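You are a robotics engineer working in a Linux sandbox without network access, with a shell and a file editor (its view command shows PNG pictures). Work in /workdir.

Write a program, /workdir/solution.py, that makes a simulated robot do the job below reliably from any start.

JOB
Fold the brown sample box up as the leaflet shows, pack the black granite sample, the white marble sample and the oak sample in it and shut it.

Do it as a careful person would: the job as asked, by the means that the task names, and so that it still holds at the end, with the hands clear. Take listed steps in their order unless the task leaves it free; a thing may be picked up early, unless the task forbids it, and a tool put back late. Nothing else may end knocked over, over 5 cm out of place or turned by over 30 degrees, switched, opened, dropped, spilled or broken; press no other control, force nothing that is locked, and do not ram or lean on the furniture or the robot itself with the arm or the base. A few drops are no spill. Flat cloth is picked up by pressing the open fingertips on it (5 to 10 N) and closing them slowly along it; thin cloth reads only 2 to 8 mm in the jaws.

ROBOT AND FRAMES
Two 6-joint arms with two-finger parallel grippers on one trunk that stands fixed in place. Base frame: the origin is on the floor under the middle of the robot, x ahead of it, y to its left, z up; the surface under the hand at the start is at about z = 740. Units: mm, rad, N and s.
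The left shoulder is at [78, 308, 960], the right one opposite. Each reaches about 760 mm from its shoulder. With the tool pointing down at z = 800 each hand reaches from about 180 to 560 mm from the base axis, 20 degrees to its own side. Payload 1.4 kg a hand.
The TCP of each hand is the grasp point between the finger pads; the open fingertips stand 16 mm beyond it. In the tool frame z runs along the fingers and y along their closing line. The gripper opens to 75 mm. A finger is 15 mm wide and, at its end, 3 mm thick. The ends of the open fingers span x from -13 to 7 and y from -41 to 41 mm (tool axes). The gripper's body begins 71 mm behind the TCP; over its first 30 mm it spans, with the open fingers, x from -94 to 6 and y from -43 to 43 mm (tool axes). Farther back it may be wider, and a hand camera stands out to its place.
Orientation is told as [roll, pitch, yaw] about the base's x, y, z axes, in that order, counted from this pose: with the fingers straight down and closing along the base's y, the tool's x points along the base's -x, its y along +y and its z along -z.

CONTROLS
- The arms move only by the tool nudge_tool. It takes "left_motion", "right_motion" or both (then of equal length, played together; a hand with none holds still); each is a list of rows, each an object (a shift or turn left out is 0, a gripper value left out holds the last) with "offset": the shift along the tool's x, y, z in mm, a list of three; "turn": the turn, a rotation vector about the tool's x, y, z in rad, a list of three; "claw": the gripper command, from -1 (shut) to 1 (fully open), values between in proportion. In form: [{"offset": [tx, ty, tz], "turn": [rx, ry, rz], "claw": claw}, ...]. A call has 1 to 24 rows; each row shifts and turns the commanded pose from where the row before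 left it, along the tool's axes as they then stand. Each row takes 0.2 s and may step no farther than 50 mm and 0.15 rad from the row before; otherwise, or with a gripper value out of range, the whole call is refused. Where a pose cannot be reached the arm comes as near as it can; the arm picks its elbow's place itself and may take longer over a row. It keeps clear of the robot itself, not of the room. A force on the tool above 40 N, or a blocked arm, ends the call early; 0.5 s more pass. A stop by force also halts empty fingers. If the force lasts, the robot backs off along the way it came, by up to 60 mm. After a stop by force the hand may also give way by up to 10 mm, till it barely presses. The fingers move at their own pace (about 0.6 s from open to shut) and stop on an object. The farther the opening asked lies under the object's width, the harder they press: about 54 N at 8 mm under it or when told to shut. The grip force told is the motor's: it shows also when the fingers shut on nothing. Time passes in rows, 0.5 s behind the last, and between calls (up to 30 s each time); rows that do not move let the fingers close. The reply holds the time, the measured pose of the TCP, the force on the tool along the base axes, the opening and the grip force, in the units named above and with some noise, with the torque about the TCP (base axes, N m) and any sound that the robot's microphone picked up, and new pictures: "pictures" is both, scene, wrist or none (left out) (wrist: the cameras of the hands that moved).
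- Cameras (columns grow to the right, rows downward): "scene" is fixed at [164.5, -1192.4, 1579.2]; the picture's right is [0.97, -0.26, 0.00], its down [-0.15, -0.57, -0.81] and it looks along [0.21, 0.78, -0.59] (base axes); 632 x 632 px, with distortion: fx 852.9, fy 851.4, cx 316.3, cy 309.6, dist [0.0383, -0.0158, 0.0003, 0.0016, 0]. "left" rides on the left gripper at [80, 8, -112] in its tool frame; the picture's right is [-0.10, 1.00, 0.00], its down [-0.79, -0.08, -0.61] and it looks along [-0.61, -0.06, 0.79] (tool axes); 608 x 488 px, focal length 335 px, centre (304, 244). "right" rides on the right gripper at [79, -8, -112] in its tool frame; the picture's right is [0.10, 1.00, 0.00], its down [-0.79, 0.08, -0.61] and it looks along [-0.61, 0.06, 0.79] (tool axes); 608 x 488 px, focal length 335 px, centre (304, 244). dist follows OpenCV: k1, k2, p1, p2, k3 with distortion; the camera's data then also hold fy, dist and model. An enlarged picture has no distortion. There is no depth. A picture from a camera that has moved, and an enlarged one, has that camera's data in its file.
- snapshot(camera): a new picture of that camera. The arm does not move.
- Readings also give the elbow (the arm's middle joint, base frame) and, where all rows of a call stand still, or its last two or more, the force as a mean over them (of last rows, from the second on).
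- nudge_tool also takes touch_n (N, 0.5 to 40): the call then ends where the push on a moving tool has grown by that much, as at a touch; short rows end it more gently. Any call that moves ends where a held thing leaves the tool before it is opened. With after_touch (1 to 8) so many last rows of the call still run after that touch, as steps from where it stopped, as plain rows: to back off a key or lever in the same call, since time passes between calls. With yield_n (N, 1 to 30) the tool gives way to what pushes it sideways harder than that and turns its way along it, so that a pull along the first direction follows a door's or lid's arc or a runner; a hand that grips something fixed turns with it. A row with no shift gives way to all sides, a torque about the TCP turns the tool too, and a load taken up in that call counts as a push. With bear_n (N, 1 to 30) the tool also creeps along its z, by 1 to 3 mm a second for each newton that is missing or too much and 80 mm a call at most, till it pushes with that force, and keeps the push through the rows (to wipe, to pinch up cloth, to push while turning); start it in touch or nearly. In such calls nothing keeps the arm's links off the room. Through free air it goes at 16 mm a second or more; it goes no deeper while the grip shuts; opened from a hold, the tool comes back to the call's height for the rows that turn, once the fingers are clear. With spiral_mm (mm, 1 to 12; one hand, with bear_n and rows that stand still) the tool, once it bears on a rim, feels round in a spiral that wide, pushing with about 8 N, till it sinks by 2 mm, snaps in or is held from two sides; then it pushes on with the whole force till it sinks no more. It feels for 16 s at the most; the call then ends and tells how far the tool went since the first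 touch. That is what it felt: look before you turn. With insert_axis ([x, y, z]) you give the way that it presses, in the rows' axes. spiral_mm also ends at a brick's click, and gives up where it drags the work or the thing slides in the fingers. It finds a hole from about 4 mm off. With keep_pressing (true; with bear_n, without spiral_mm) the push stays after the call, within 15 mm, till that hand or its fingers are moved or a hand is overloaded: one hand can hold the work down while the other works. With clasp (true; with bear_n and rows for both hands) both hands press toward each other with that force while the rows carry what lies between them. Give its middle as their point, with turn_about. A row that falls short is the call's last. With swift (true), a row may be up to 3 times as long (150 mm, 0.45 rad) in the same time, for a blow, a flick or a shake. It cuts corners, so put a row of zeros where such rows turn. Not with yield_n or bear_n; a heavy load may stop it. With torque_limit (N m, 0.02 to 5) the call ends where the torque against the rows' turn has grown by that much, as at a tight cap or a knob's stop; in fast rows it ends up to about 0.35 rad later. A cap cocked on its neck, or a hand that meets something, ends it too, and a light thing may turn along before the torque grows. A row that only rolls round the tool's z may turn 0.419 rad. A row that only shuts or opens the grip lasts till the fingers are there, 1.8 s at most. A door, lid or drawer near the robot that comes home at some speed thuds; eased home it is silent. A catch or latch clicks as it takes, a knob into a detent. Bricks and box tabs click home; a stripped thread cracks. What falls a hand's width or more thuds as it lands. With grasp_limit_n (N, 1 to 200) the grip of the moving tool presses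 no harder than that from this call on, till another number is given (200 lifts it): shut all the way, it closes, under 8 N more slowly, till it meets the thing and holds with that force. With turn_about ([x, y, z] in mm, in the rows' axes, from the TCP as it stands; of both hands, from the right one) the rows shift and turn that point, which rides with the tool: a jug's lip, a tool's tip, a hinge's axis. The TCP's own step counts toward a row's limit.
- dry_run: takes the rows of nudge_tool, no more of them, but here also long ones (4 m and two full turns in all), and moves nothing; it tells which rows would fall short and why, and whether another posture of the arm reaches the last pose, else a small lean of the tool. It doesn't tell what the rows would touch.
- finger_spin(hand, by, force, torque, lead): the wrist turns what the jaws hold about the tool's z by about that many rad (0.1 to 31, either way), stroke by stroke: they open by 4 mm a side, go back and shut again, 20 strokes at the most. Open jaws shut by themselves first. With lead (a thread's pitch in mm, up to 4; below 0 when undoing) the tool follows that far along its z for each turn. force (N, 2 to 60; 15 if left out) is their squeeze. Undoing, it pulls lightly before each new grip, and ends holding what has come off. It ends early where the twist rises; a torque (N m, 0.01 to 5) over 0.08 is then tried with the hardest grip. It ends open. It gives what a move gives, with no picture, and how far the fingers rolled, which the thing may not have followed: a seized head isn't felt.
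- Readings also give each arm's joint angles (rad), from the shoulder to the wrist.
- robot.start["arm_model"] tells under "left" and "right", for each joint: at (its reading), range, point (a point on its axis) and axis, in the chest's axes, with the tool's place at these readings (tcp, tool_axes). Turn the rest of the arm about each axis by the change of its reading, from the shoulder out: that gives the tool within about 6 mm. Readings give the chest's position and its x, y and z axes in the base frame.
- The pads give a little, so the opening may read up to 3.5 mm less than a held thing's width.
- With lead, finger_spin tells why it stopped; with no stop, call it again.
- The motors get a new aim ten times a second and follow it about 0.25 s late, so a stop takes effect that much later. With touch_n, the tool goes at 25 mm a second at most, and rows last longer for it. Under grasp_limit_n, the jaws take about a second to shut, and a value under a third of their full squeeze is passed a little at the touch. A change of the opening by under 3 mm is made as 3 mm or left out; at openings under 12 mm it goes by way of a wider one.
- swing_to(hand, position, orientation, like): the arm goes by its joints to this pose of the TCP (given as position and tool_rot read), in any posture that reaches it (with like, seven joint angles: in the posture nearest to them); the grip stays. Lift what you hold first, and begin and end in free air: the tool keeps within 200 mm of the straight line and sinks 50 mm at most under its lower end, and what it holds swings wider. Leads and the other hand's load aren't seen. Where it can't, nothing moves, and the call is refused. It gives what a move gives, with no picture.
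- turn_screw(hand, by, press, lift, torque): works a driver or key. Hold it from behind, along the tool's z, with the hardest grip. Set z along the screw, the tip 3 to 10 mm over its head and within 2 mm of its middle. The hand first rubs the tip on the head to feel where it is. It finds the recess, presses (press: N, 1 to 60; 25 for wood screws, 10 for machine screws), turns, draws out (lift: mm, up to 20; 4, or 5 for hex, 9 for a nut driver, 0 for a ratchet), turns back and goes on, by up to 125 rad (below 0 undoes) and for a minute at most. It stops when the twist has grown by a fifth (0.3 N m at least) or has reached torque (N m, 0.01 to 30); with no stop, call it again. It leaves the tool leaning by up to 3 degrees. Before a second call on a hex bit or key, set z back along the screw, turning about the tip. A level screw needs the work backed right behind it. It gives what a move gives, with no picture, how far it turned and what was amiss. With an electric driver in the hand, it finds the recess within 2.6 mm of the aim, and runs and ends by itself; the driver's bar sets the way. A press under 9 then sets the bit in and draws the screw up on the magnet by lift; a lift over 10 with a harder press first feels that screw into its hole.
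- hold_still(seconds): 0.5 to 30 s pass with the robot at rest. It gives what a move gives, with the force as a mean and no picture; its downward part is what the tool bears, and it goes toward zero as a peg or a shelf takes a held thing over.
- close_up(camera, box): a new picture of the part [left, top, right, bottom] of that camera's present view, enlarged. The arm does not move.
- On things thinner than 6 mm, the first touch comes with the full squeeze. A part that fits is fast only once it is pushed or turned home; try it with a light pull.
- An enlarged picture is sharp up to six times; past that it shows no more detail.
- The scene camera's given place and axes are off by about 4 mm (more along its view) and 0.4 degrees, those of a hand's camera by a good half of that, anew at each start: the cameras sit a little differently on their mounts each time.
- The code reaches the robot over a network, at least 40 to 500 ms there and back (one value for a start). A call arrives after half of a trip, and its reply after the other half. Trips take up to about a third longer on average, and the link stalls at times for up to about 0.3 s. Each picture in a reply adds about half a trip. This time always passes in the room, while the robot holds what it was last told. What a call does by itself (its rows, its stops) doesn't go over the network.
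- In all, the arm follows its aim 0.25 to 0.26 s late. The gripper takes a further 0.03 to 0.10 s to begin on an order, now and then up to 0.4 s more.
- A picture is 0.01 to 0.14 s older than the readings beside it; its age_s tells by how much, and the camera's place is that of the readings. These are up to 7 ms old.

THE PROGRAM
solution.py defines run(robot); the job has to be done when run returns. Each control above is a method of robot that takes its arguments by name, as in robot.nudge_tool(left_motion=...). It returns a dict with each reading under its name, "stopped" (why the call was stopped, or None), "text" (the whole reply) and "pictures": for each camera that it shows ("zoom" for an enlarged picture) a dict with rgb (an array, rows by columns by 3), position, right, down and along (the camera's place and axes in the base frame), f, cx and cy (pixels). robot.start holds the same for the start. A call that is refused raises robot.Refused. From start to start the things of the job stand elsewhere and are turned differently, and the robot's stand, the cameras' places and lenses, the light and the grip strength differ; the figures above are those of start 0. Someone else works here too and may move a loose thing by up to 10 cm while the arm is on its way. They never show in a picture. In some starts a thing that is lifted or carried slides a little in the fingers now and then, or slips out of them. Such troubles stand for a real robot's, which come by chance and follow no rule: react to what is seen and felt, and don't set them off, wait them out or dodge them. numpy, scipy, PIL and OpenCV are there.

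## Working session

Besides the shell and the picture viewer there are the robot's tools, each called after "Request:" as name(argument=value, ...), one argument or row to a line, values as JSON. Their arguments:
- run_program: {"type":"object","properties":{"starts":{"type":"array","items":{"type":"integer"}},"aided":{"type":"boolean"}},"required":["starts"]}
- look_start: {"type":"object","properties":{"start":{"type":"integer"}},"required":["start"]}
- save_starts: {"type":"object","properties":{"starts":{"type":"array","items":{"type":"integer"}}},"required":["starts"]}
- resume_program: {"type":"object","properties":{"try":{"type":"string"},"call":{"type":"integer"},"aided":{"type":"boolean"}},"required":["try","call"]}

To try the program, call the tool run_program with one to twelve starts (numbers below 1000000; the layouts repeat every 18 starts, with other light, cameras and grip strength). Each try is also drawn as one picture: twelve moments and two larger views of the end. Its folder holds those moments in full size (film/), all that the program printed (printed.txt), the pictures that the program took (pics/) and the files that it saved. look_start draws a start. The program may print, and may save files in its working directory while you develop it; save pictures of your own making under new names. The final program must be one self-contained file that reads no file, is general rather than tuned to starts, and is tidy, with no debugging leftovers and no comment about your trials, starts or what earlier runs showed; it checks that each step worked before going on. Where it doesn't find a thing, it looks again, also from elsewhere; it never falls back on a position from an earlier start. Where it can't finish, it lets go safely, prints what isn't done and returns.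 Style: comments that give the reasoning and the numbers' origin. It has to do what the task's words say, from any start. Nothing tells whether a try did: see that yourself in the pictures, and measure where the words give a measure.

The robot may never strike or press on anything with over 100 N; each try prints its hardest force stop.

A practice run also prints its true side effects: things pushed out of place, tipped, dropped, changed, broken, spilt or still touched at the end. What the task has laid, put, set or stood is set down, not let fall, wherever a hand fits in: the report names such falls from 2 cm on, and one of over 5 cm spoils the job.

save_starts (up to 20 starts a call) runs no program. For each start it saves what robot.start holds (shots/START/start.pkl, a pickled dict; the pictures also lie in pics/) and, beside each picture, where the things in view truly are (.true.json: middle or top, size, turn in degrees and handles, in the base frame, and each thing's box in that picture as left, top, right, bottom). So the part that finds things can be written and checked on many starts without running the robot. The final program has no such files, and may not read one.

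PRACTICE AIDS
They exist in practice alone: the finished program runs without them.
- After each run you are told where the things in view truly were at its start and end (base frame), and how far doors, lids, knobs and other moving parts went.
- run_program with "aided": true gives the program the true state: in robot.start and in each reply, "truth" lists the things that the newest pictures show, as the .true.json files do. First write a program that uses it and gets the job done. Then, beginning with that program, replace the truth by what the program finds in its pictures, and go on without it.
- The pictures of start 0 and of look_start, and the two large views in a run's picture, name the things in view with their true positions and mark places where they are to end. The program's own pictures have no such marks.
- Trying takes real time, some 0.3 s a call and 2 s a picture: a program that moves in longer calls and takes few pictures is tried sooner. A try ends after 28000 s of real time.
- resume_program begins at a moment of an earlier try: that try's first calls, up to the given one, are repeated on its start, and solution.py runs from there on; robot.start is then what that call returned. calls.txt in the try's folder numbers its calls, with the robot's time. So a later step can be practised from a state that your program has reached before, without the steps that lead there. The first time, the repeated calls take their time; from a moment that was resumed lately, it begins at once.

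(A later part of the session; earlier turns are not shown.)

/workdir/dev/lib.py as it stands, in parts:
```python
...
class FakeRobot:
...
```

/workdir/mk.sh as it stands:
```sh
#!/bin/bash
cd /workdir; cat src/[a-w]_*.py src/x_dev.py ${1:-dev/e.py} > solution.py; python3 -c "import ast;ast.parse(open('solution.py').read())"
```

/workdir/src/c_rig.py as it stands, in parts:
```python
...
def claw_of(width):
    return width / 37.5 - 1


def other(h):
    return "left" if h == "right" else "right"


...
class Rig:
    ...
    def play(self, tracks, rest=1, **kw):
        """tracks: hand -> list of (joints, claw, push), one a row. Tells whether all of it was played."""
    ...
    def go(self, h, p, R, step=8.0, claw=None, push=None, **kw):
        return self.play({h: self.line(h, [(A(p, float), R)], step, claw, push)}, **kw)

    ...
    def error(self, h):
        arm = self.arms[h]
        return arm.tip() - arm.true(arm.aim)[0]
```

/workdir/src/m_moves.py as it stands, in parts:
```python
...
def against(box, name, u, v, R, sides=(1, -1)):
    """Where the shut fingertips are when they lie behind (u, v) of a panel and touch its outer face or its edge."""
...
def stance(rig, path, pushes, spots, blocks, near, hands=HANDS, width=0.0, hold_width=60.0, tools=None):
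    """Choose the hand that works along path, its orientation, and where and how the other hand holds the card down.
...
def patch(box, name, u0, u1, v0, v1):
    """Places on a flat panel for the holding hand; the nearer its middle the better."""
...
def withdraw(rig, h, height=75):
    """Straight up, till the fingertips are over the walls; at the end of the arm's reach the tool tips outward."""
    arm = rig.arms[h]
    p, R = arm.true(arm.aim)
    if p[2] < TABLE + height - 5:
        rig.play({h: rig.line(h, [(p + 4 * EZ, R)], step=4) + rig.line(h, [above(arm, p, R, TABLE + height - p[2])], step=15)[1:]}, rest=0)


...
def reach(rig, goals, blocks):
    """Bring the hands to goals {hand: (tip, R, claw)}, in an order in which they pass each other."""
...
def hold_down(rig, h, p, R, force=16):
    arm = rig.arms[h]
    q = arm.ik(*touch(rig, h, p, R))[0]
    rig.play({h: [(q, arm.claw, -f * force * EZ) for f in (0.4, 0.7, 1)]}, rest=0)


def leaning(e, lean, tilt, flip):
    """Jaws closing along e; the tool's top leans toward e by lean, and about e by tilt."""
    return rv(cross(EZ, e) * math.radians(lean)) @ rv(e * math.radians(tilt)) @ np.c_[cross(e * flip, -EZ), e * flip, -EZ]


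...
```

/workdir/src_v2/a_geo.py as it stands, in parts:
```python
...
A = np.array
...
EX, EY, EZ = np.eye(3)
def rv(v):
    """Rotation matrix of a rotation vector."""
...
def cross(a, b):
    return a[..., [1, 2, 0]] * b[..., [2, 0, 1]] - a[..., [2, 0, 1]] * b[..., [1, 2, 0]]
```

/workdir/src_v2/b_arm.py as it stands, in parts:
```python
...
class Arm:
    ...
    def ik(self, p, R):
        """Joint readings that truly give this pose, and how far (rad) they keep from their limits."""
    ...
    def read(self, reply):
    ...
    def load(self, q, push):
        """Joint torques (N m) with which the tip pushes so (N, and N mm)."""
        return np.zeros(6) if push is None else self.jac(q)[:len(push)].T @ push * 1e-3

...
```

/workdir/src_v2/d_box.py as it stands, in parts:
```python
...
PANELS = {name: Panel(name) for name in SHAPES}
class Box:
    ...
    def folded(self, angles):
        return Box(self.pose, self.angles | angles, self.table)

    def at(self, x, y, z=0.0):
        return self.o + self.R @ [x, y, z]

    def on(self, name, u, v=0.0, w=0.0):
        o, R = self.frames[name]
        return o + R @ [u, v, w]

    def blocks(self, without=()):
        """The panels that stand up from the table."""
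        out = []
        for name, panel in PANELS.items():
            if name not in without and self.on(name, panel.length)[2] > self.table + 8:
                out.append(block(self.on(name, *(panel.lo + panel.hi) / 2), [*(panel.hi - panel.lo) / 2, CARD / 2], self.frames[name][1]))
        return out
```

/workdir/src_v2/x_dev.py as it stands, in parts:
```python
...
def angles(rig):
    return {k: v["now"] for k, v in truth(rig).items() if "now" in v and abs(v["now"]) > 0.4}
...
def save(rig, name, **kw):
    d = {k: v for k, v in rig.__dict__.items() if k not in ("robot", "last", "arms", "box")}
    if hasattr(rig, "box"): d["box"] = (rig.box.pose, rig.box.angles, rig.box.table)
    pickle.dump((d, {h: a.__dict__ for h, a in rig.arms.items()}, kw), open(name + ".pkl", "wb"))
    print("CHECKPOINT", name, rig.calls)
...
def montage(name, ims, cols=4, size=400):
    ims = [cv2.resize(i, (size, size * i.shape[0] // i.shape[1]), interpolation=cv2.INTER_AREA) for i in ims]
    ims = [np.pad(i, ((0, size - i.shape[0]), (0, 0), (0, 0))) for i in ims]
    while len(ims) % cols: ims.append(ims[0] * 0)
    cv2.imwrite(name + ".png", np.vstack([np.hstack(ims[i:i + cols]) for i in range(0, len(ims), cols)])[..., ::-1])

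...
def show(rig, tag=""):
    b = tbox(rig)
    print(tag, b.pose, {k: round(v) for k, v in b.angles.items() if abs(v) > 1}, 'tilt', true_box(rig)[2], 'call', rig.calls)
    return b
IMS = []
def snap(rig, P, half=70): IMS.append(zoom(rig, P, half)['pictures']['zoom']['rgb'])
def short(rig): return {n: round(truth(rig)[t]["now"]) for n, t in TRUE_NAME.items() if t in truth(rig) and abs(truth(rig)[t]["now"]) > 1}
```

```bash
cd /workdir && cat src/d_box.py src/e_vis.py src/x_dev.py
```

```text
# ---------------------------------------------------------------- the box
# Box frame: origin on the table under the middle of the base, y toward the front wall, x away from the robot.
CARD = 3.0
SHAPES = {  # name: parent, middle of the crease, way out from it, outline; all as they lie in the flat blank
    "base": (None, (0, 0), (0, 1), [(-91.5, -81.5), (91.5, -81.5), (91.5, 81.5), (-91.5, 81.5)]),
    "front": ("base", (0, 81.5), (0, 1), [(-92.5, 81.5), (92.5, 81.5), (92.5, 128.5), (-92.5, 128.5)]),
    "top": ("front", (0, 128.5), (0, 1), [(-88.2, 128.5), (88.2, 128.5), (88.2, 135.5), (-88.2, 135.5)]),
    "inner": ("top", (0, 135.5), (0, 1), [(-88.2, 135.5), (88.2, 135.5), (85.4, 181.3), (-85.4, 181.3)]),
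    "back": ("base", (0, -81.5), (0, -1), [(-91, -128.5), (91, -128.5), (91, -81.5), (-91, -81.5)]),
    "lid": ("back", (0, -128.5), (0, -1), [(-86.8, -281.8), (86.8, -281.8), (86.8, -128.5), (-86.8, -128.5)]),
    "flap": ("lid", (0, -281.8), (0, -1), [(-70, -319.6), (70, -319.6), (81.5, -281.8), (-81.5, -281.8)]),
    "far side": ("base", (91.5, 0), (1, 0), [(91.5, -78.5), (138, -78.5), (138, 78.5), (91.5, 78.5)]),
    "far front ear": ("far side", (115, 78), (0, 1), [(94.6, 78), (136, 78), (136, 119), (126, 138.8), (94.6, 138.8)]),
    "far back ear": ("far side", (115, -78), (0, -1), [(94.6, -131.5), (126, -131.5), (136, -112.5), (136, -78), (94.6, -78)]),
    "far wing": ("lid", (86.5, -205), (1, 0), [(86.5, -275), (125, -259.8), (125, -177.3), (119.3, -165.6), (110.3, -150.5),
                                               (102, -140.5), (93.3, -135.2), (86.5, -135)]),
}
for _name, (_parent, _at, _out, _outline) in list(SHAPES.items()):
    if "far" in _name:
        SHAPES[_name.replace("far", "near")] = (_parent.replace("far", "near"), (-_at[0], _at[1]), (-_out[0], _out[1]),
                                                [(-x, y) for x, y in _outline[::-1]])


class Panel:
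    """A panel's own axes: u out from its crease, v along the crease, w the way it folds (the face inside the box)."""

    def __init__(self, name):
        self.parent, at, out, outline = SHAPES[name]
        self.at = A([*at, CARD / 2])
        self.axes = np.c_[A([*out, 0.0]), A([-out[1], out[0], 0.0]), EZ]
        self.outline = (A(outline) - at) @ self.axes[:2, :2]
        self.lo, self.hi = self.outline.min(0), self.outline.max(0)
        self.length = self.hi[0]


PANELS = {name: Panel(name) for name in SHAPES}


class Box:
    """Where the box stands (x, y, turn in degrees) and how far each crease is folded."""

    def __init__(self, pose, angles=None, table=TABLE):
        self.pose, self.table = A(pose, float), table
        self.angles = {name: 0.0 for name in PANELS} | (angles or {})
        self.o, self.R = A([pose[0], pose[1], table]), Rz(pose[2])
        self.frames = {}
        for name, panel in PANELS.items():
            if panel.parent:
                o, R = self.frames[panel.parent]
                parent = PANELS[panel.parent]
                o, R = o + R @ ((panel.at - parent.at) @ parent.axes), R @ parent.axes.T
            else:
                o, R = self.o + panel.at, self.R
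            self.frames[name] = o, R @ panel.axes @ Ry(-self.angles[name])

    def folded(self, angles):
        return Box(self.pose, self.angles | angles, self.table)

    def at(self, x, y, z=0.0):
        return self.o + self.R @ [x, y, z]

    def on(self, name, u, v=0.0, w=0.0):
        o, R = self.frames[name]
        return o + R @ [u, v, w]

    def blocks(self, without=()):
        """The panels that stand up from the table."""
        out = []
        for name, panel in PANELS.items():
            if name not in without and self.on(name, panel.length)[2] > self.table + 8:
                out.append(block(self.on(name, *(panel.lo + panel.hi) / 2), [*(panel.hi - panel.lo) / 2, CARD / 2], self.frames[name][1]))
        return out


# ---------------------------------------------------------------- cameras
class Cam:
    def __init__(self, pic, p=None, R=None):
        self.rgb = pic["rgb"]
        self.p = A(pic["position"], float) if p is None else p
        self.R = np.c_[pic["right"], pic["down"], pic["along"]] if R is None else R
        self.f = A([pic["f"], pic.get("fy", pic["f"])])
        self.c = A([pic["cx"], pic["cy"]])
        self.dist = pic.get("dist")

    def project(self, P, p=None, R=None):
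        d = (P - (self.p if p is None else p)) @ (self.R if R is None else R)
        xy = d[..., :2] / np.maximum(d[..., 2:], 1.0)
        if self.dist is not None:
            k1, k2, p1, p2, k3 = self.dist
            x, y = xy[..., 0], xy[..., 1]
            r2 = np.minimum(x * x + y * y, 1.0)
            g = 1 + r2 * (k1 + r2 * (k2 + r2 * k3))
            xy = np.stack([x * g + 2 * p1 * x * y + p2 * (r2 + 2 * x * x),
                           y * g + p1 * (r2 + 2 * y * y) + 2 * p2 * x * y], -1)
        return self.c + self.f * xy


HALF = [(0, 181.3), (33.4, 181.3), (34.7, 184.5), (66, 184.5), (67.4, 181.3), (85.4, 181.3), (88.2, 135.5), (88.2, 128.5),
        (92.5, 128.5), (92.5, 87), (91.5, 81.5), (91.5, 78.5), (94.6, 78.5), (94.6, 138.8), (126, 138.8), (136, 119),
        (136, 78.5), (138, 78.5), (138, -78.5), (136, -78.5), (136, -112.5), (126, -131.5), (94.6, -131.5), (94.6, -78.5),
        (91, -78.5), (91, -128.5), (86.8, -128.5), (86.8, -135), (93.3, -135.2), (102, -140.5), (110.3, -150.5),
        (119.3, -165.6), (125, -177.3), (125, -259.8), (87.5, -275), (86.8, -281.8), (81.5, -282), (70, -319.6), (0, -319.6)]
OUTLINE = A(HALF + [(-x, y) for x, y in HALF[::-1]])
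SLOT = A([(32, 73.6), (68.6, 73.6), (68.6, 78.3), (32, 78.3), (32, 73.6)])


def outline_samples(step=4):
    P, N = [], []
    for poly in (OUTLINE, SLOT, SLOT[::-1] * [-1, 1]):
        for a, b in zip(poly[:-1], poly[1:]):
            L = np.linalg.norm(b - a)
            if L >= 6:
                t = (b - a) / L
                for s in np.linspace(2, L - 2, max(1, int(L / step))):
                    P.append([*(a + t * s), 3.0])
                    N.append([-t[1], t[0], 0])
    return A(P), A(N)


def box_frame(pose):
    return A([pose[0], pose[1], TABLE]), Rz(pose[2])


def hand_mask(h):
    m = np.zeros((488, 608), np.uint8)
    cv2.fillPoly(m, [A([(0, 400), (60, 300), (150, 245), (195, 175), (232, 175), (230, 330), (365, 330), (365, 185), (415, 185),
                        (580, 370), (500, 488), (0, 488)])], 1)
    return m if h == "right" else m[:, ::-1].copy()


def match_outline(cam, pose, mask, reach):
    P0, N = outline_samples()
    o, Rb = box_frame(pose)
    P, N = P0 @ Rb.T + o, N @ Rb.T
    f = cam.rgb.astype(np.float32)
    F = cv2.GaussianBlur(f[..., 0] - f[..., 2], (0, 0), 0.7)
    H, W = F.shape
    uv = cam.project(P)
    t = cam.project(P + np.cross(N, EZ)) - uv
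    n = np.c_[-t[:, 1], t[:, 0]] / (np.linalg.norm(t, axis=1)[:, None] + 1e-9)
    n *= np.sign(((cam.project(P + N) - uv) * n).sum(1))[:, None]
    ok = (uv > 5).all(1) & (uv < [W - 5, H - 5]).all(1) & ((P - cam.p) @ cam.R[:, 2] > 30)
    s = np.arange(-reach - 1, reach + 1.01, 0.25)
    q = uv[:, None] + s[None, :, None] * n[:, None]
    v = map_coordinates(F, [q[..., 1] - 0.5, q[..., 0] - 0.5], order=1, mode="nearest")
    g, s = v[:, :-4] - v[:, 4:], s[2:-2]
    m = map_coordinates(mask, [q[..., 1], q[..., 0]], order=0, mode="nearest")[:, 2:-2]
    g = g * (m == 0)
    ok &= (m[:, len(s) // 2] == 0) & (g.max(1) > 8)
    w = np.clip(g - 0.6 * g.max(1)[:, None], 0, None) * (np.abs(s - s[g.argmax(1)][:, None]) < 2)
    at = uv + ((w * s).sum(1) / (w.sum(1) + 1e-9))[:, None] * n
    return P0[ok], at[ok], n[ok]


def locate_camera(cam, pose, mask, reaches=(40, 30, 20, 12, 6, 3, 2, 2)):
    p0, R0 = cam.p, cam.R
    o, Rb = box_frame(pose)
    x = np.zeros(6)
    for reach in reaches:
        P, at, n = match_outline(cam, pose, mask, reach)
        Pw = P @ Rb.T + o

        def res(x):
            return np.r_[((cam.project(Pw, p0 + x[:3], rv(x[3:]) @ R0) - at) * n).sum(1), x[:3] / 60 * reach, x[3:] / 0.3 * reach]
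        r = least_squares(res, x, loss="cauchy", f_scale=max(0.4, reach / 4), x_scale=[1, 1, 1, .003, .003, .003], max_nfev=12)
        x = r.x
        cam.p, cam.R = p0 + x[:3], rv(x[3:]) @ R0
    e = np.abs(r.fun[:-6])
    good = e < 1.0
    return P[good], at[good], n[good], np.median(e) if len(e) else 9


CAL_SIGMA = np.r_[np.radians([0.7, 1, 1, 2.2, 2, 2]), 2.3, 2.3, 2.3, np.radians([0.25] * 3), 0.5, 0.7, 0.7]


def calibrate(rig, shots, pose):
    """shots: (hand, q, lag, cam, P, at, n)."""
    infos = []
    o, Rb = box_frame(pose)
    for h, q, lag, cam, P, at, n, pose_k in shots:
        ok, Rk = box_frame(pose_k)
        pc, Rc = Rk.T @ (cam.p - ok), Rk.T @ cam.R
        def res(x):
            return ((cam.project(P, pc + x[:3], rv(x[3:]) @ Rc) - at) * n).sum(1)
        J = A([(res(d) - res(d * 0)) / d.sum() for d in np.diag([.1] * 3 + [3e-4] * 3)]).T
        C = np.linalg.inv(J.T @ J / 1.0 ** 2 + 1e-6 * np.eye(6)) + np.diag([0.6] * 3 + [0.002] * 3) ** 2
        infos.append((pc, Rc, np.linalg.cholesky(np.linalg.inv(C)).T))

    def res(x):
        o, Rb = box_frame(x[30:33])
        out = [x[:30] / np.r_[CAL_SIGMA, CAL_SIGMA], (x[30:33] - pose) / 30]
        for s, (pc, Rc, L) in zip(shots, infos):
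            arm = rig.arms[s[0]]
            cal = x[:15] if s[0] == "left" else x[15:30]
            p, R = arm.camera(*arm.fk(s[1] + arm.bend(s[1], cal) + s[2]), cal)
            out.append(L @ np.r_[Rb.T @ (p - o) - pc, logr(Rb.T @ R @ Rc.T)])
        return np.concatenate(out)
    x0 = np.r_[rig.arms["left"].cal, rig.arms["right"].cal, pose]
    r = least_squares(res, x0, loss="soft_l1", f_scale=2.0, x_scale=np.r_[CAL_SIGMA, CAL_SIGMA, 1, 1, 1])
    rig.arms["left"].cal, rig.arms["right"].cal = r.x[:15], r.x[15:30]
    return r.x[30:33], r.fun[33:].reshape(-1, 6)


# ---------------------------------------------------------------- dev helpers
def truth(rig):
    return {t["name"].replace("brown sample box ", ""): t for t in rig.last.get("truth", [])}
def angles(rig):
    return {k: v["now"] for k, v in truth(rig).items() if "now" in v and abs(v["now"]) > 0.4}
def true_box(rig):
    b = truth(rig).get("brown sample box")
    return None if b is None else (b["centre"], (b["yaw"]) % 360 - 180, b["tilt"])
def save(rig, name, **kw):
    d = {k: v for k, v in rig.__dict__.items() if k not in ("robot", "last", "arms", "box")}
    if hasattr(rig, "box"): d["box"] = (rig.box.pose, rig.box.angles, rig.box.table)
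    pickle.dump((d, {h: a.__dict__ for h, a in rig.arms.items()}, kw), open(name + ".pkl", "wb"))
    print("CHECKPOINT", name, rig.calls)
def load(robot, path):
    d, arms, kw = pickle.load(open("/workdir/runs/" + path + ".pkl", "rb"))
    rig = Rig.__new__(Rig); rig.__dict__.update(d); rig.arms = {}
    for h, a in arms.items():
        rig.arms[h] = Arm.__new__(Arm); rig.arms[h].flex = np.zeros(6); rig.arms[h].__dict__.update(a)
    rig.robot, rig.last = robot, robot.start
    if "box" in d: rig.box = Box(*d["box"])
    return rig, kw
def zoom(rig, P, half=60):
    u, v = Cam(rig.scene).project(A(P, float))
    u = min(max(u, half), 632 - half); v = min(max(v, half), 632 - half)
    r = rig.call("close_up", camera="scene", box=[int(u - half), int(v - half), int(u + half), int(v + half)])
    if "truth" in r: rig.last = r
    return r
def park(rig, h):
    arm = rig.arms[h]
    rig.travel(h, arm.ik(A([260, 400 * arm.side, 915.]), Rz(25 * arm.side) @ DOWN)[0])
def dev_calibrate(rig):
    rig.scene = dict(rig.robot.start["pictures"]["scene"]); rig.scene["rgb"] = None
    c, th, _ = true_box(rig)
    pose = A([c[0], c[1], th], float)
    shots = []
    for h in HANDS: rig.anchor(h)
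    park(rig, "left")
    for h, sg in (("right", -1), ("left", 1)):
        arm = rig.arms[h]
        for dx, dy, z, pitch, lean, roll in [(-30, -40, 910, -5, 0, 0), (-30, -40, 865, -10, 20, 70), (-30, -20, 835, -25, -20, 0), (-30, -40, 865, -10, -15, -70), (-30, 0, 825, 0, 15, -20)]:
            p = A([c[0] + dx, c[1] + dy, z])
            if h == 'left': p += [-20, 60, 0]; pitch -= 12
            az = math.degrees(math.atan2(p[1] - 300 * sg, p[0] - 60))
            q, e = arm.ik(p, Rz(az) @ Ry(pitch) @ Rx(lean) @ Rz(roll) @ DOWN)
            rig.travel(h, np.clip(q, arm.lim[:, 0] + .05, arm.lim[:, 1] - .05), rest=3)
            e0 = rig.error(h); qq, lag = arm.q.copy(), arm.lag.copy()
            r = rig.call("snapshot", camera=h)
            cam = Cam(r["pictures"][h], *arm.camera(*arm.true()))
            P, at, n, e = locate_camera(cam, pose, hand_mask(h))
            cam.rgb = None
            print(h[0], len(P), round(e, 2), e0, end=' ')
            if len(P) > 80 and e < 0.4: shots.append((h, qq, lag, cam, P, at, n, pose))
        park(rig, h)
    pose2, e = calibrate(rig, shots, pose)
    print("pose", pose, pose2, "res", np.round(e.std(0), 2))
    rig.pose = pose2
def tool(z, y):
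    z = unit(z); y = unit(y - z * (y @ z))
    return np.c_[np.cross(y, z), y, z]
def montage(name, ims, cols=4, size=400):
    ims = [cv2.resize(i, (size, size * i.shape[0] // i.shape[1]), interpolation=cv2.INTER_AREA) for i in ims]
    ims = [np.pad(i, ((0, size - i.shape[0]), (0, 0), (0, 0))) for i in ims]
    while len(ims) % cols: ims.append(ims[0] * 0)
    cv2.imwrite(name + ".png", np.vstack([np.hstack(ims[i:i + cols]) for i in range(0, len(ims), cols)])[..., ::-1])

TRUE_NAME = {n: n.replace("far", "left").replace("near", "right") for n in PANELS}
TRUE_NAME.update({"front": "front wall", "top": "wall top", "inner": "inner wall", "back": "back wall", "flap": "lid flap", "far wing": "left lid wing", "near wing": "right lid wing"})
def tbox(rig, pic=True):
    """box from truth, shifted into the arms' frame"""
    if pic: zoom(rig, [*rig.box.pose[:2], 760] if hasattr(rig, 'box') else [350, -80, 740], 170)
    T = truth(rig)
    old = getattr(rig, 'box', None)
    ang = dict(old.angles) if old else {}
    ang.update({n: T[t]["now"] for n, t in TRUE_NAME.items() if t in T})
    c, th, tilt = true_box(rig) or (old.pose - rig.delta[:3], old.pose[2] - rig.delta[2], 0)
    b = Box([c[0], c[1], th], ang)
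    # refine the turn from the far-off panels' middles
    a, w = 0, 1.0 * 100 ** 2
    for n in ("lid", "flap", "far wing", "near wing", "inner", "far side", "near side", "front", "back"):
        if TRUE_NAME[n] in T and n not in ("far wing", "near wing") and abs(ang.get(n, 0)) < 1:
            m = b.on(n, *(PANELS[n].lo + PANELS[n].hi) / 2) - b.o; t = A(T[TRUE_NAME[n]]["centre"]) - b.o
            a += m[0] * t[1] - m[1] * t[0]; w += m[0] ** 2 + m[1] ** 2
    rig.box = Box(A([c[0], c[1], th + math.degrees(a / w)]) + rig.delta[:3], ang, TABLE + rig.delta[3])
    return rig.box
def show(rig, tag=""):
    b = tbox(rig)
    print(tag, b.pose, {k: round(v) for k, v in b.angles.items() if abs(v) > 1}, 'tilt', true_box(rig)[2], 'call', rig.calls)
    return b
IMS = []
def snap(rig, P, half=70): IMS.append(zoom(rig, P, half)['pictures']['zoom']['rgb'])
def short(rig): return {n: round(truth(rig)[t]["now"]) for n, t in TRUE_NAME.items() if t in truth(rig) and abs(truth(rig)[t]["now"]) > 1}
```

```bash
cd /workdir && cat src/m_moves.py; cat dev/lib.py; ls dev runs | head -100
```

```text
# ---------------------------------------------------------------- choosing how to stand
def rots(axis, deg):
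    return Rotation.from_rotvec(np.radians(deg)[..., None] * axis).as_matrix()


def finger_edges(sides):
    """Points along the four edges of the fingers from the tips up (measured in close-ups): sides (1, -1) is the shut pair."""
    d = np.arange(0, 50.0, 0.5)
    thick = np.interp(d, [0, 26, 65], [3, 6.3, 20])
    return np.vstack([np.c_[x + 0 * d, s * thick, -d] for x in (6.5, -6.2 - 0.87 * d) for s in sides])


def lowest(R):
    """How far the middle of the fingertips stands over their lowest corner."""
    return 6.4 * np.abs(R[..., 2, 0]) + 3 * np.abs(R[..., 2, 1])


def against(box, name, u, v, R, sides=(1, -1)):
    """Where the shut fingertips are when they lie behind (u, v) of a panel and touch its outer face or its edge."""
    panel = PANELS[name]
    o, Rp = box.frames[name]
    P = finger_edges(sides) @ R.T @ Rp + [u, v, 0]
    behind = (P[:, 0] <= panel.length) & (P[:, 1] >= panel.lo[1]) & (P[:, 1] <= panel.hi[1])
    return box.on(name, u, v, -CARD / 2 - P[behind, 2].max())


def strain(rig, h, q, room, width, blocks=(), near=(), others=()):
    """Cost of arm postures: joints near their limits, and little room to the plate, the table and the panels."""
    floor = block([0, 0, TABLE - 50], [2000, 2000, 50])
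    gap = np.minimum(rig.gap(h, q, width, others, blocks), rig.gap(h, q, width, (), [floor, *near], fingers=False))
    return 400 * np.maximum(0, 0.2 - room) + 2000 * np.maximum(0, 0.03 - room) + 2 * np.maximum(0, 15 - gap) + 20 * np.maximum(0, 3 - gap)


def stance(rig, path, pushes, spots, blocks, near, hands=HANDS, width=0.0, hold_width=60.0, tools=None):
    """Choose the hand that works along path, its orientation, and where and how the other hand holds the card down.

    blocks are kept clear of the working fingers too, near only of the rest of that hand.
    """
    rng, best = rig.rng, None
    for h in hands:
        arm, mate = rig.arms[h], rig.arms[other(h)]
        if tools is None:
            way, tilt = rng.uniform(0, 2 * math.pi, 500), rng.uniform(0, 30, 500)
            R = rots(np.c_[np.cos(way), np.sin(way), 0 * way], tilt) @ rots(EZ, rng.uniform(0, 360, 500)) @ DOWN
            # The slanted edge of the fingers overhangs by 41 degrees, so it must not be what pushes.
            cost = 0.7 * tilt + 150 * np.maximum(0, -(R[:, :, 0] @ A(pushes).T).min(1) - 0.25)
        else:
            R, cost = tools
        q, room = arm.ik(A(path)[None], R[:, None] if R.ndim == 3 else R)
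        keep = np.argsort(cost + 400 * np.maximum(0, 0.2 - room.min(1)))[:60]
        R, q, cost = R[keep], q[keep], cost[keep] + strain(rig, h, q[keep], room[keep], width, blocks, near).max(1)
        p, bonus = spots(rng, 1500)
        tilt = rng.uniform(-35, 35, len(p))
        Rh = rots(EZ, rng.uniform(0, 360, len(p))) @ rots(EY, tilt) @ DOWN
        p = p + lowest(Rh)[:, None] * EZ
        qh, room = mate.ik(p, Rh)
        hold = 0.4 * np.abs(tilt) + bonus
        keep = np.argsort(hold + 400 * np.maximum(0, 0.2 - room))[:250]
        p, Rh, qh = p[keep], Rh[keep], qh[keep]
        hold = hold[keep] + strain(rig, mate.name, qh, room[keep], hold_width, [*blocks, *near])
        keep = np.argsort(hold)[:120]
        for i in np.argsort(cost)[:14]:
            gap = rig.gap(mate.name, qh[keep], hold_width, [(qk, width) for qk in q[i]], fixed=False)
            total = cost[i] + hold[keep] + 2 * np.maximum(0, 30 - gap) + 20 * np.maximum(0, 12 - gap)
            k = keep[total.argmin()]
            if best is None or total.min() < best[0]:
                best = total.min(), h, R[i], (p[k], Rh[k]), (cost[i], hold[k], gap[total.argmin()])
    print("stance", best[1], round(best[0]), A(best[4]))
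    return best[1:4]


def patch(box, name, u0, u1, v0, v1):
    """Places on a flat panel for the holding hand; the nearer its middle the better."""
    def spots(rng, n):
        t = rng.uniform(-1, 1, (n, 2))
        o, R = box.frames[name]
        uv = A([u0 + u1, v0 + v1]) / 2 + t * [u1 - u0, v1 - v0] / 2
        return o + uv @ R[:, :2].T + CARD / 2 * EZ, 4 * dot(t, t)
    return spots


# ---------------------------------------------------------------- moves
def rest_pose(rig, h):
    arm = rig.arms[h]
    return arm.ik(A([270, 380 * arm.side, 900.0]), Rz(20 * arm.side) @ DOWN)[0]


def withdraw(rig, h, height=75):
    """Straight up, till the fingertips are over the walls; at the end of the arm's reach the tool tips outward."""
    arm = rig.arms[h]
    p, R = arm.true(arm.aim)
    if p[2] < TABLE + height - 5:
        rig.play({h: rig.line(h, [(p + 4 * EZ, R)], step=4) + rig.line(h, [above(arm, p, R, TABLE + height - p[2])], step=15)[1:]}, rest=0)


def above(arm, p, R, lift):
    Rs = rots(unit(cross(p - arm.base, EZ)), np.arange(0, 40, 2.0)) @ R
    room = arm.ik(p + lift * EZ, Rs)[1]
    return p + lift * EZ, Rs[np.argmax(room >= min(0.04, room.max()))]


def reach(rig, goals, blocks):
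    """Bring the hands to goals {hand: (tip, R, claw)}, in an order in which they pass each other."""
    qs = {h: rig.arms[h].ik(*above(rig.arms[h], p, R, 0))[0] for h, (p, R, claw) in goals.items()}
    for h in goals:
        mate = rig.arms[other(h)]
        if rig.gap(h, qs[h], 75, fixed=False) < 15:
            withdraw(rig, mate.name)
            rig.travel(mate.name, rest_pose(rig, mate.name), blocks=blocks, rest=0)
        withdraw(rig, h)
        rig.travel(h, qs[h], goals[h][2], blocks, rest=1)
        if np.linalg.norm(rig.error(h)) > 5:
            e = rig.error(h)
            rig.anchor(h)
            rig.play({h: [(qs[h], goals[h][2], None)]})
            print("ANCHOR", h, e, rig.error(h))


def touch(rig, h, p, R, claw=None):
    """Set the fingertips down on what lies at p. A push given before they are down would swing the soft wrist aside."""
    rig.play({h: rig.line(h, [(p + 6 * EZ, R)], step=15, claw=claw) + [(rig.arms[h].ik(p + k * EZ, R)[0], rig.arms[h].claw if claw is None else claw, None)
                                                             for k in (3, 0, -2, -4)]})
    return rig.arms[h].true()


def hold_down(rig, h, p, R, force=16):
    arm = rig.arms[h]
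    q = arm.ik(*touch(rig, h, p, R))[0]
    rig.play({h: [(q, arm.claw, -f * force * EZ) for f in (0.4, 0.7, 1)]}, rest=0)


def leaning(e, lean, tilt, flip):
    """Jaws closing along e; the tool's top leans toward e by lean, and about e by tilt."""
    return rv(cross(EZ, e) * math.radians(lean)) @ rv(e * math.radians(tilt)) @ np.c_[cross(e * flip, -EZ), e * flip, -EZ]


def clear_of(rig, h, q, blocks):
    mate = rig.arms[other(h)]
    if rig.gap(h, q, 75, fixed=False).min() < 45:
        withdraw(rig, mate.name)
        rig.travel(mate.name, rest_pose(rig, mate.name), blocks=blocks, rest=0)


def stroke(rig, box, name, top, dwell=2.0, hands=HANDS):
    panel = PANELS[name]
    o, Rp = box.folded({name: 0}).frames[name]
    e = unit(Rp[:, 0] * [1, 1, 0])
    L, rest = panel.length, box.angles[name]
    flat = rest < 9
    edge = L * cosd(rest) + 1.5 * sind(rest)
    inside = 14 if flat else min(68 - edge, 35)
    wide = min(inside + edge + (9 if flat else 14), 75)
    lean0 = 4 if flat else 2

    def pose(v, lean, tilt, flip):
        R = leaning(e, lean, tilt, flip)
        return o + v * Rp[:, 1] - inside * e + flip * R[:, 1] * wide / 2 + (1.5 + 6.4 * abs(R[2, 0])) * EZ, R
    best = None
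    for h in hands:
        options = [(v, tilt, flip, end) for v in (-15, 0, 15) for tilt in range(-25, 26, 5) for flip in (1, -1) for end in (-44, -39, -34)]
        poses = [[pose(v, lean, tilt, flip) for lean in (lean0, end)] for v, tilt, flip, end in options]
        q, room = rig.arms[h].ik(A([[p for p, R in o] for o in poses]), A([[R for p, R in o] for o in poses]))
        cost = strain(rig, h, q, room, wide, box.blocks(without=[name])).max(1)
        cost += A([0.1 * abs(v) + 0.9 * abs(tilt) + 2 * (44 + end) for v, tilt, flip, end in options])
        if best is None or cost.min() < best[0]:
            best = cost.min(), h, options[cost.argmin()], q[cost.argmin()]
    _, h, (v, tilt, flip, end), q = best
    arm = rig.arms[h]

    def state():
        p, R = arm.true()
        return 'w%.0f g%.0f u%.0f l%.0f a%s|' % (arm.width, arm.grip, (p - flip * R[:, 1] * arm.width / 2 - o) @ e, math.degrees(math.asin(flip * R[2, 1])), short(rig).get(name))

    def row(lean, width, claw, press, share=1.0, pull=0.0):
        R = rv(cross(EZ, e) * math.radians(lean)) @ R0
        half = flip * R[:, 1] * width / 2
        return arm.ik(a + half, R)[0], claw_of(claw), np.r_[-press * EZ - pull * e, cross(half, share * press * EZ)]
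    p, R = pose(v, lean0, tilt, flip)
    clear_of(rig, h, q, box.blocks())
    if np.linalg.norm(arm.true(arm.aim)[0] - p) > 70 or np.linalg.norm(logr(arm.true(arm.aim)[1].T @ R)) > 0.3:
        reach(rig, {h: (p + 60 * EZ, R, claw_of(wide))}, box.blocks())
        rig.last = rig.call('snapshot', camera=h)
    p, R0 = touch(rig, h, p, R, claw_of(wide))
    a = p - flip * R0[:, 1] * arm.width / 2
    s = state()
    rig.play({h: [row(0, w, 0, f, 0.5 if flat else 1) for w, f in zip(np.linspace(wide, inside + edge, 4), (6, 11, 15, 15))]},
             rest=6, grasp_limit_n=12 if flat else 7)
    s += state()
    p, R0 = arm.true()
    a, w = p - flip * R0[:, 1] * arm.width / 2, arm.width
    d, turn = max(0, w - edge), end - lean0
    al0 = math.degrees(math.atan2(L * sind(rest), w))

    def width_at(lean):
        al = al0 - lean
        return (d * cosd(al) + math.sqrt(max(0, L * L - (d * sind(al)) ** 2))) * cosd(al0) + w - d - edge
    if rest > 50:
        d = -(a - o) @ e
    last = max(5, d * cosd(end) + L * cosd(top + end) + 2 if top + end <= 90 else (d * sind(top) + 3) / sind(top + end))
    if rest > 50:
        rig.play({h: [row(lean, x, last, 17, 1, 1) for lean, x in zip(np.linspace(0, turn, 9), np.linspace(w, last, 9))]})
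        s += state()
    elif w > edge - 6:
        rig.play({h: [row(lean, width_at(lean), last, 17, 1, 0 if flat else 3.5) for lean in np.linspace(0, turn, 10)]}, rest=3)
        s += state()
    else:
        turn = 0
    if turn and arm.width < L - 8 and not flat:
        rig.play({h: [row(turn, x, last, f) for x, f in zip(np.linspace(arm.width, last, 5), (3, 7, 11, 15, 15))]}, rest=int(dwell * 5), grasp_limit_n=15)
        s += state()
    rig.play({h: [row(turn, x, x, 10) for x in np.linspace(arm.width, wide, 4)[1:]] + [row(lean, wide, wide, 4) for lean in np.linspace(turn, 0, 4)[1:]]},
             rest=0, grasp_limit_n=200)
    b = tbox(rig, False)
    withdraw(rig, h, 25)
    print(name, h[0], round(best[0]), best[2], s, b.angles[name], b.pose - box.pose)


def fold_ear(rig, box, name, top, spots):
    panel, start = PANELS[name], box.angles[name]
    states = [box.folded({name: a}) for a in np.linspace(start, top, math.ceil((top - start) / 11) + 1)]
    few = states[::max(1, len(states) // 3)] + states[-1:]
    v = -6 * np.sign(box.frames[name][1][2, 1])

    def out(b):
        return panel.length - np.interp(b.angles[name], [0, 60], [7, 17])
    h, R, (ph, Rh) = stance(rig, [box.on(name, out(box), v, -25) + 45 * EZ] + [b.on(name, out(b), v, -8) for b in few],
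                            [b.frames[name][1][:, 2] for b in few], spots, box.blocks([name, panel.parent]), box.blocks() + states[-1].blocks())
    arm = rig.arms[h]
    first = against(box, name, out(box), v, R) - 12 * unit(box.frames[name][1][:, 2] * [1, 1, 0])
    reach(rig, {other(h): (ph + 60 * EZ, Rh, claw_of(60)), h: (first + 50 * EZ, R, -1)}, box.blocks())
    hold_down(rig, other(h), ph, Rh, 10)
    track = rig.line(h, [(first, R)], step=15)
    rig.play({h: track + [(arm.ik(against(b, name, out(b), v, R), R)[0], -1, 0.6 * b.frames[name][1][:, 2]) for b in states]}, rest=2)
    print(" swept", name, short(rig), rig.error(h))
    back = [box.folded({name: a}) for a in np.linspace(top, 0.58 * (top - 12) - 20, 5)]
    rig.play({h: [(arm.ik(against(b, name, out(b), v, R), R)[0], -1, None) for b in back]}, rest=0)
    withdraw(rig, h)
    withdraw(rig, other(h))


def upright_tools(e, leans=(-8, 0, 8)):
    options = [(lean, tilt, flip) for lean in leans for tilt in range(-30, 31, 5) for flip in (1, -1)]
    return A([leaning(e, *o) for o in options]), A([0.7 * abs(lean) + 0.5 * abs(tilt) for lean, tilt, flip in options])


def roll_front(rig, box):
    Y = box.R[:, 1]
    b0 = (box.angles["top"] + box.angles["inner"]) / 2
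    shapes = [(a, b) for a, b in zip(np.linspace(box.angles["front"], 90, 14), np.linspace(b0, max(b0, 20), 14))]
    shapes += [(90, b) for b in np.linspace(shapes[-1][1], 90, 18)[1:]]
    states = [box.folded({"front": a, "top": b, "inner": b}) for a, b in shapes]
    few = states[::5]
    h, R, (ph, Rh) = stance(rig, [b.on("inner", 38, 0, -6) + 25 * Y for b in few], [-Y], patch(box, "base", -45, -15, -40, 40),
                            [], box.blocks(["inner"]) + states[-1].blocks(), width=55, tools=upright_tools(Y))
    arm = rig.arms[h]
    lead = -np.sign(R[:, 1] @ Y)

    def row(b):
        Rp = b.frames["inner"][1]
        total = b.angles["front"] + 2 * b.angles["top"]
        steep = -Rp[:, 0] @ R[:, 2] if total < 90 else 1
        pad = against(b, "inner", PANELS["inner"].length - 9 * steep, 0, R, (lead, 0))
        pad = pad + max(0, box.table + lowest(R) + 1 - pad[2]) * EZ
        width = min(55, (box.at(0, 83) - pad) @ Y + np.interp(total, [180, 225], [13, 0])) if total > 150 else 55
        push = np.interp(total, [0, 100, 170], [1, 1.5, 2.5]) * Rp[:, 2] if total < 200 else -2 * EZ
        return pad - lead * R[:, 1] * width / 2, claw_of(max(width, 13)), push
    rows = [row(b) for b in states]
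    first = rows[0][0] + 9 * Y
    reach(rig, {other(h): (ph + 60 * EZ, Rh, claw_of(60)), h: (first + 55 * EZ, R, claw_of(55))}, box.blocks())
    hold_down(rig, other(h), ph, Rh)
    track = rig.line(h, [(first + 6 * EZ, R)], step=15) + [(arm.ik(p, R)[0], claw_of(55), None) for p in (first, first - 4 * Y, first - 8 * Y)]
    rig.play({h: track}, rest=0)
    rows = [(arm.ik(p, R)[0], c, f) for p, c, f in rows]
    for a, b in ((0, 7), (7, 14), (14, 18), (18, 21), (21, 24), (24, 27), (27, 31)):
        rig.play({h: rows[a:b]})
        snap(rig, box.at(0, 80, 30), 90)
        print(np.round(shapes[b - 1]), list(short(rig).values()), rig.error(h), arm.width, arm.grip)
    rig.play({h: [(rows[-1][0], -1, None)]}, rest=5, grasp_limit_n=30)
    print(short(rig), arm.width, arm.grip)
    rig.play({h: [(rows[-1][0], claw_of(30), None)]}, rest=2, grasp_limit_n=200)
    withdraw(rig, h)
    withdraw(rig, other(h))
import glob
exec(''.join(open(f).read() for f in sorted(glob.glob('/workdir/src/[a-x]_*.py'))))
class FakeRobot:
    def __init__(s,n): s.start=pickle.load(open(f'/workdir/shots/{n}/start.pkl','rb'))
dev:
a.png
an1.py
an2.py
an3.py
b.png
body.pkl
cal.pkl
e.py
e1.py
g1.py
g2.py
g3.py
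guard_pairs.pkl
k1.py
k2.py
lib.py
lib0.py
pnp.py
r2.py
rect.png
rect.py
scenes0.png
scenes1.png
scenes2.png
t1.py

runs:
002_start1
003_start13
004_start4
005_start16
005_start4
006_start4
007_start4
008_start4
009_start4
010_start4
011_start4
012_start4
013_start4
014_start4
015_start12
016_start12
017_start12
018_start3
019_start3
020_start3
021_start3
022_start3
023_start3
024_start3
025_start3
026_start3
027_start16
028_start16
029_start16
030_start16
031_start16
032_start16
033_start16
034_start16
035_start16
036_start16
```

View /workdir/runs/036_start16/m.png

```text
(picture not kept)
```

```bash
cd /workdir && cat runs/036_start16/printed.txt | tail -30 && tail -32 runs/036_start16/calls.txt | cut -c1-200
```

```text
stance right 3 [ 1.2  1.3 83.7]
ANCHOR right [-4.6  1.3 -5. ] [0.9 2.3 3.5]
 swept near back ear {'far side': 72, 'far back ear': 82, 'near side': 72, 'near front ear': 76, 'near back ear': 128} [-2.6 -2.2 -1.1]
inner r 13 (15, -10, 1, -44) w69 g0 u-12 l-3 aNone|w50 g9 u-2 l-2 aNone|w46 g8 u-3 l45 a42| 16.1 [ 0.  14.  -1.2]
 [391.4 -26.7  15. ] {'inner': 16, 'flap': 30, 'far side': 72, 'far front ear': 84, 'far back ear': 82, 'near side': 71, 'near front ear': 76, 'near back ear': 66} tilt 0 call 190
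CHECKPOINT d 190
stance left 10 [ 5.6  4.3 37.3]
ANCHOR left [ 0.1  0.1 -5.2] [ 0.4 -0.5  0.9]
[42. 14.] [16, 72, 84, 82, 71, 76, 66] [ 6.9 -3.2  2.4] 55.0 0.2
[90. 20.] [16, 72, 84, 82, 71, 76, 66] [ 3.4 -6.2 -0.4] 55.0 0.1
[90. 36.] [16, 72, 84, 82, 71, 76, 66] [-1.1  0.6 -4.1] 53.0 0.1
[90. 49.] [16, 72, 84, 82, 71, 76, 66] [-3.9  6.9 -6. ] 53.0 0.1
[90. 61.] [16, 72, 84, 82, 71, 76, 66] [-0.6  5.6 -4.2] 43.0 0.0
[90. 74.] [16, 72, 84, 82, 71, 76, 66] [-2.1  4.1 -4. ] 29.0 0.1
[90. 90.] [16, 72, 84, 82, 71, 76, 66] [ 1.6 -0.  -2.2] 18.0 0.0
{'inner': 16, 'far side': 72, 'far front ear': 89, 'far back ear': 82, 'near side': 71, 'near front ear': 76, 'near back ear': 66} 0.0 15.5
 [391.4 -26.7  14.9] {'inner': 16, 'flap': 30, 'far side': 72, 'far front ear': 84, 'far back ear': 82, 'near side': 71, 'near front ear': 76, 'near back ear': 66} tilt 0 call 216
CHECKPOINT e 216
181.57216238975525 2.098263773
185 383.5 s nudge_tool
186 386.7 s nudge_tool
187 389.3 s nudge_tool
188 390.4 s nudge_tool
189 391.8 s nudge_tool
190 391.9 s close_up
191 394.8 s nudge_tool
192 397.0 s nudge_tool
193 397.7 s swing_to
194 398.7 s nudge_tool
195 401.1 s nudge_tool
196 402.2 s nudge_tool
197 404.2 s nudge_tool
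198 406.4 s nudge_tool
199 406.5 s close_up
200 408.7 s nudge_tool
201 408.7 s close_up
202 410.3 s nudge_tool
203 410.4 s close_up
204 412.3 s nudge_tool
205 412.4 s close_up
206 413.8 s nudge_tool
207 413.9 s close_up
208 415.3 s nudge_tool
209 415.3 s close_up
210 417.4 s nudge_tool
211 417.5 s close_up
212 419.3 s nudge_tool
213 420.7 s nudge_tool
214 422.2 s nudge_tool
215 424.0 s nudge_tool
216 424.2 s close_up
```

```bash
cd /workdir && cat > dev/t2.py <<'E'
exec(open('/workdir/dev/lib.py').read())
rig,kw=load(FakeRobot(16),'036_start16/d')
box=rig.box
print(box.pose,box.table,{k:round(v) for k,v in box.angles.items()})
Y=box.R[:,1]
b0 = (box.angles["top"] + box.angles["inner"]) / 2
shapes = [(a, b) for a, b in zip(np.linspace(box.angles["front"], 90, 14), np.linspace(b0, max(b0, 20), 14))]
R=leaning(Y,0,0,1)
lead=-np.sign(R[:,1]@Y)
for a,b in shapes[:8]:
    s=box.folded({"front": a, "top": b, "inner": b})
    Rp=s.frames['inner'][1]
    steep=-Rp[:,0]@R[:,2]
    pad=against(s,'inner',PANELS['inner'].length-9*steep,0,R,(lead,0))
    print(round(a),round(b),(pad-box.o)@box.R,(s.on('inner',PANELS['inner'].length)-box.o)@box.R)
E
python3 dev/t2.py
```

```text
[391.4 -26.7  15. ] 739.0 {'base': 0, 'front': 0, 'top': 0, 'inner': 16, 'back': 0, 'lid': 0, 'flap': 30, 'far side': 72, 'far front ear': 84, 'far back ear': 82, 'far wing': 0, 'near side': 71, 'near front ear': 76, 'near back ear': 66, 'near wing': 0}
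0 8 [  0.  191.9 -36.3] [  0.  179.4  15.3]
7 9 [  0.  182.6   6.1] [  0.  176.4  28.5]
14 10 [  0.  177.5  23.3] [ -0.  171.6  41. ]
21 11 [ -0.  170.8  37.6] [ -0.  165.2  52.8]
28 12 [ -0.  162.8  50. ] [  0.  157.2  63.5]
35 13 [  0.  153.5  60.7] [  0.  147.8  73. ]
42 14 [ -0.  142.9  69.9] [  0.  137.3  81.1]
48 15 [ -0.  131.3  77.4] [ -0.  125.7  87.6]
```

```bash
cd /workdir && python3 - <<'E'
s=open('src/m_moves.py').read()
i=s.index('def upright_tools')
s=s[:i]+'''# y and z of the leading fingertip, opening, outward lean
ROLL_PATH = A([(190, 3, 0, 30), (178, 3, 0, 30), (165, 5, 0, 30), (150, 13, 0, 30), (137, 27, 20, 30), (121, 46, 50, 30), (100, 59, 55, 30),
               (78, 63, 55, 30), (58, 59, 55, 30), (44, 51, 48, 30), (41, 37, 46, 20), (47, 26, 38, 10), (56, 18, 28, 3), (66, 14, 18, 0)], float)


def roll_front(rig, box):
    Y = box.R[:, 1]

    def pose(y, z, width, lean, tilt, flip):
        R = rv(cross(EZ, Y) * math.radians(lean)) @ leaning(Y, 0, tilt, flip)
        return box.at(0, y, z) + flip * R[:, 1] * width / 2 + 10 * cross(Y * flip, -EZ), R
    options = [(tilt, flip) for tilt in range(-30, 31, 5) for flip in (1, -1)]
    few = ROLL_PATH[[0, 4, 7, 9, 11, 13]]
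    Rs = A([[pose(*k, *o)[1] for k in few] for o in options])
    h, R, (ph, Rh) = stance(rig, [pose(*k, 0, 1)[0] for k in few], None, patch(box, "base", -55, -20, -40, 40),
                            [], box.blocks(["inner"]), width=55, tools=(Rs, A([0.5 * abs(t) for t, f in options])))
    option = options[np.abs(Rs - R).sum((1, 2, 3)).argmin()]
    arm = rig.arms[h]
    first, R = pose(*ROLL_PATH[0], *option)
    reach(rig, {other(h): (ph + 60 * EZ, Rh, claw_of(60)), h: (first + 55 * EZ, R, -1)}, box.blocks())
    hold_down(rig, other(h), ph, Rh)
    rig.go(h, first + 2 * EZ, R, step=15)
    for a, b in zip(ROLL_PATH[:-1], ROLL_PATH[1:]):
        ks = np.linspace(a, b, 4)[1:]
        rig.play({h: [(arm.ik(*pose(*k, *option))[0], claw_of(k[2]), -1.5 * Y if k[3] > 25 else -2 * EZ) for k in ks]}, rest=0)
        snap(rig, box.at(0, 80, 30), 90)
        print(b, list(short(rig).values()), rig.error(h) @ box.R, arm.width, arm.grip)
    rig.play({h: [(arm.aim, -1, None)]}, rest=5, grasp_limit_n=30)
    snap(rig, box.at(0, 80, 30), 90)
    print(short(rig), arm.width, arm.grip)
    rig.play({h: [(arm.aim, claw_of(30), None)]}, rest=2, grasp_limit_n=200)
    withdraw(rig, h)
    withdraw(rig, other(h))
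    snap(rig, box.at(0, 80, 30), 90)
'''
open('src/m_moves.py','w').write(s)
E
cat > dev/e.py <<'E'
import time
def run(robot):
    rig,kw=load(robot,'036_start16/d')
    t=time.time()
    box=rig.box
    try: roll_front(rig,box)
    finally: montage('m',IMS,5,320)
    show(rig)
    save(rig,'e')
    print(time.time()-t,time.process_time())
E
./mk.sh
```

```text
(no output)
```

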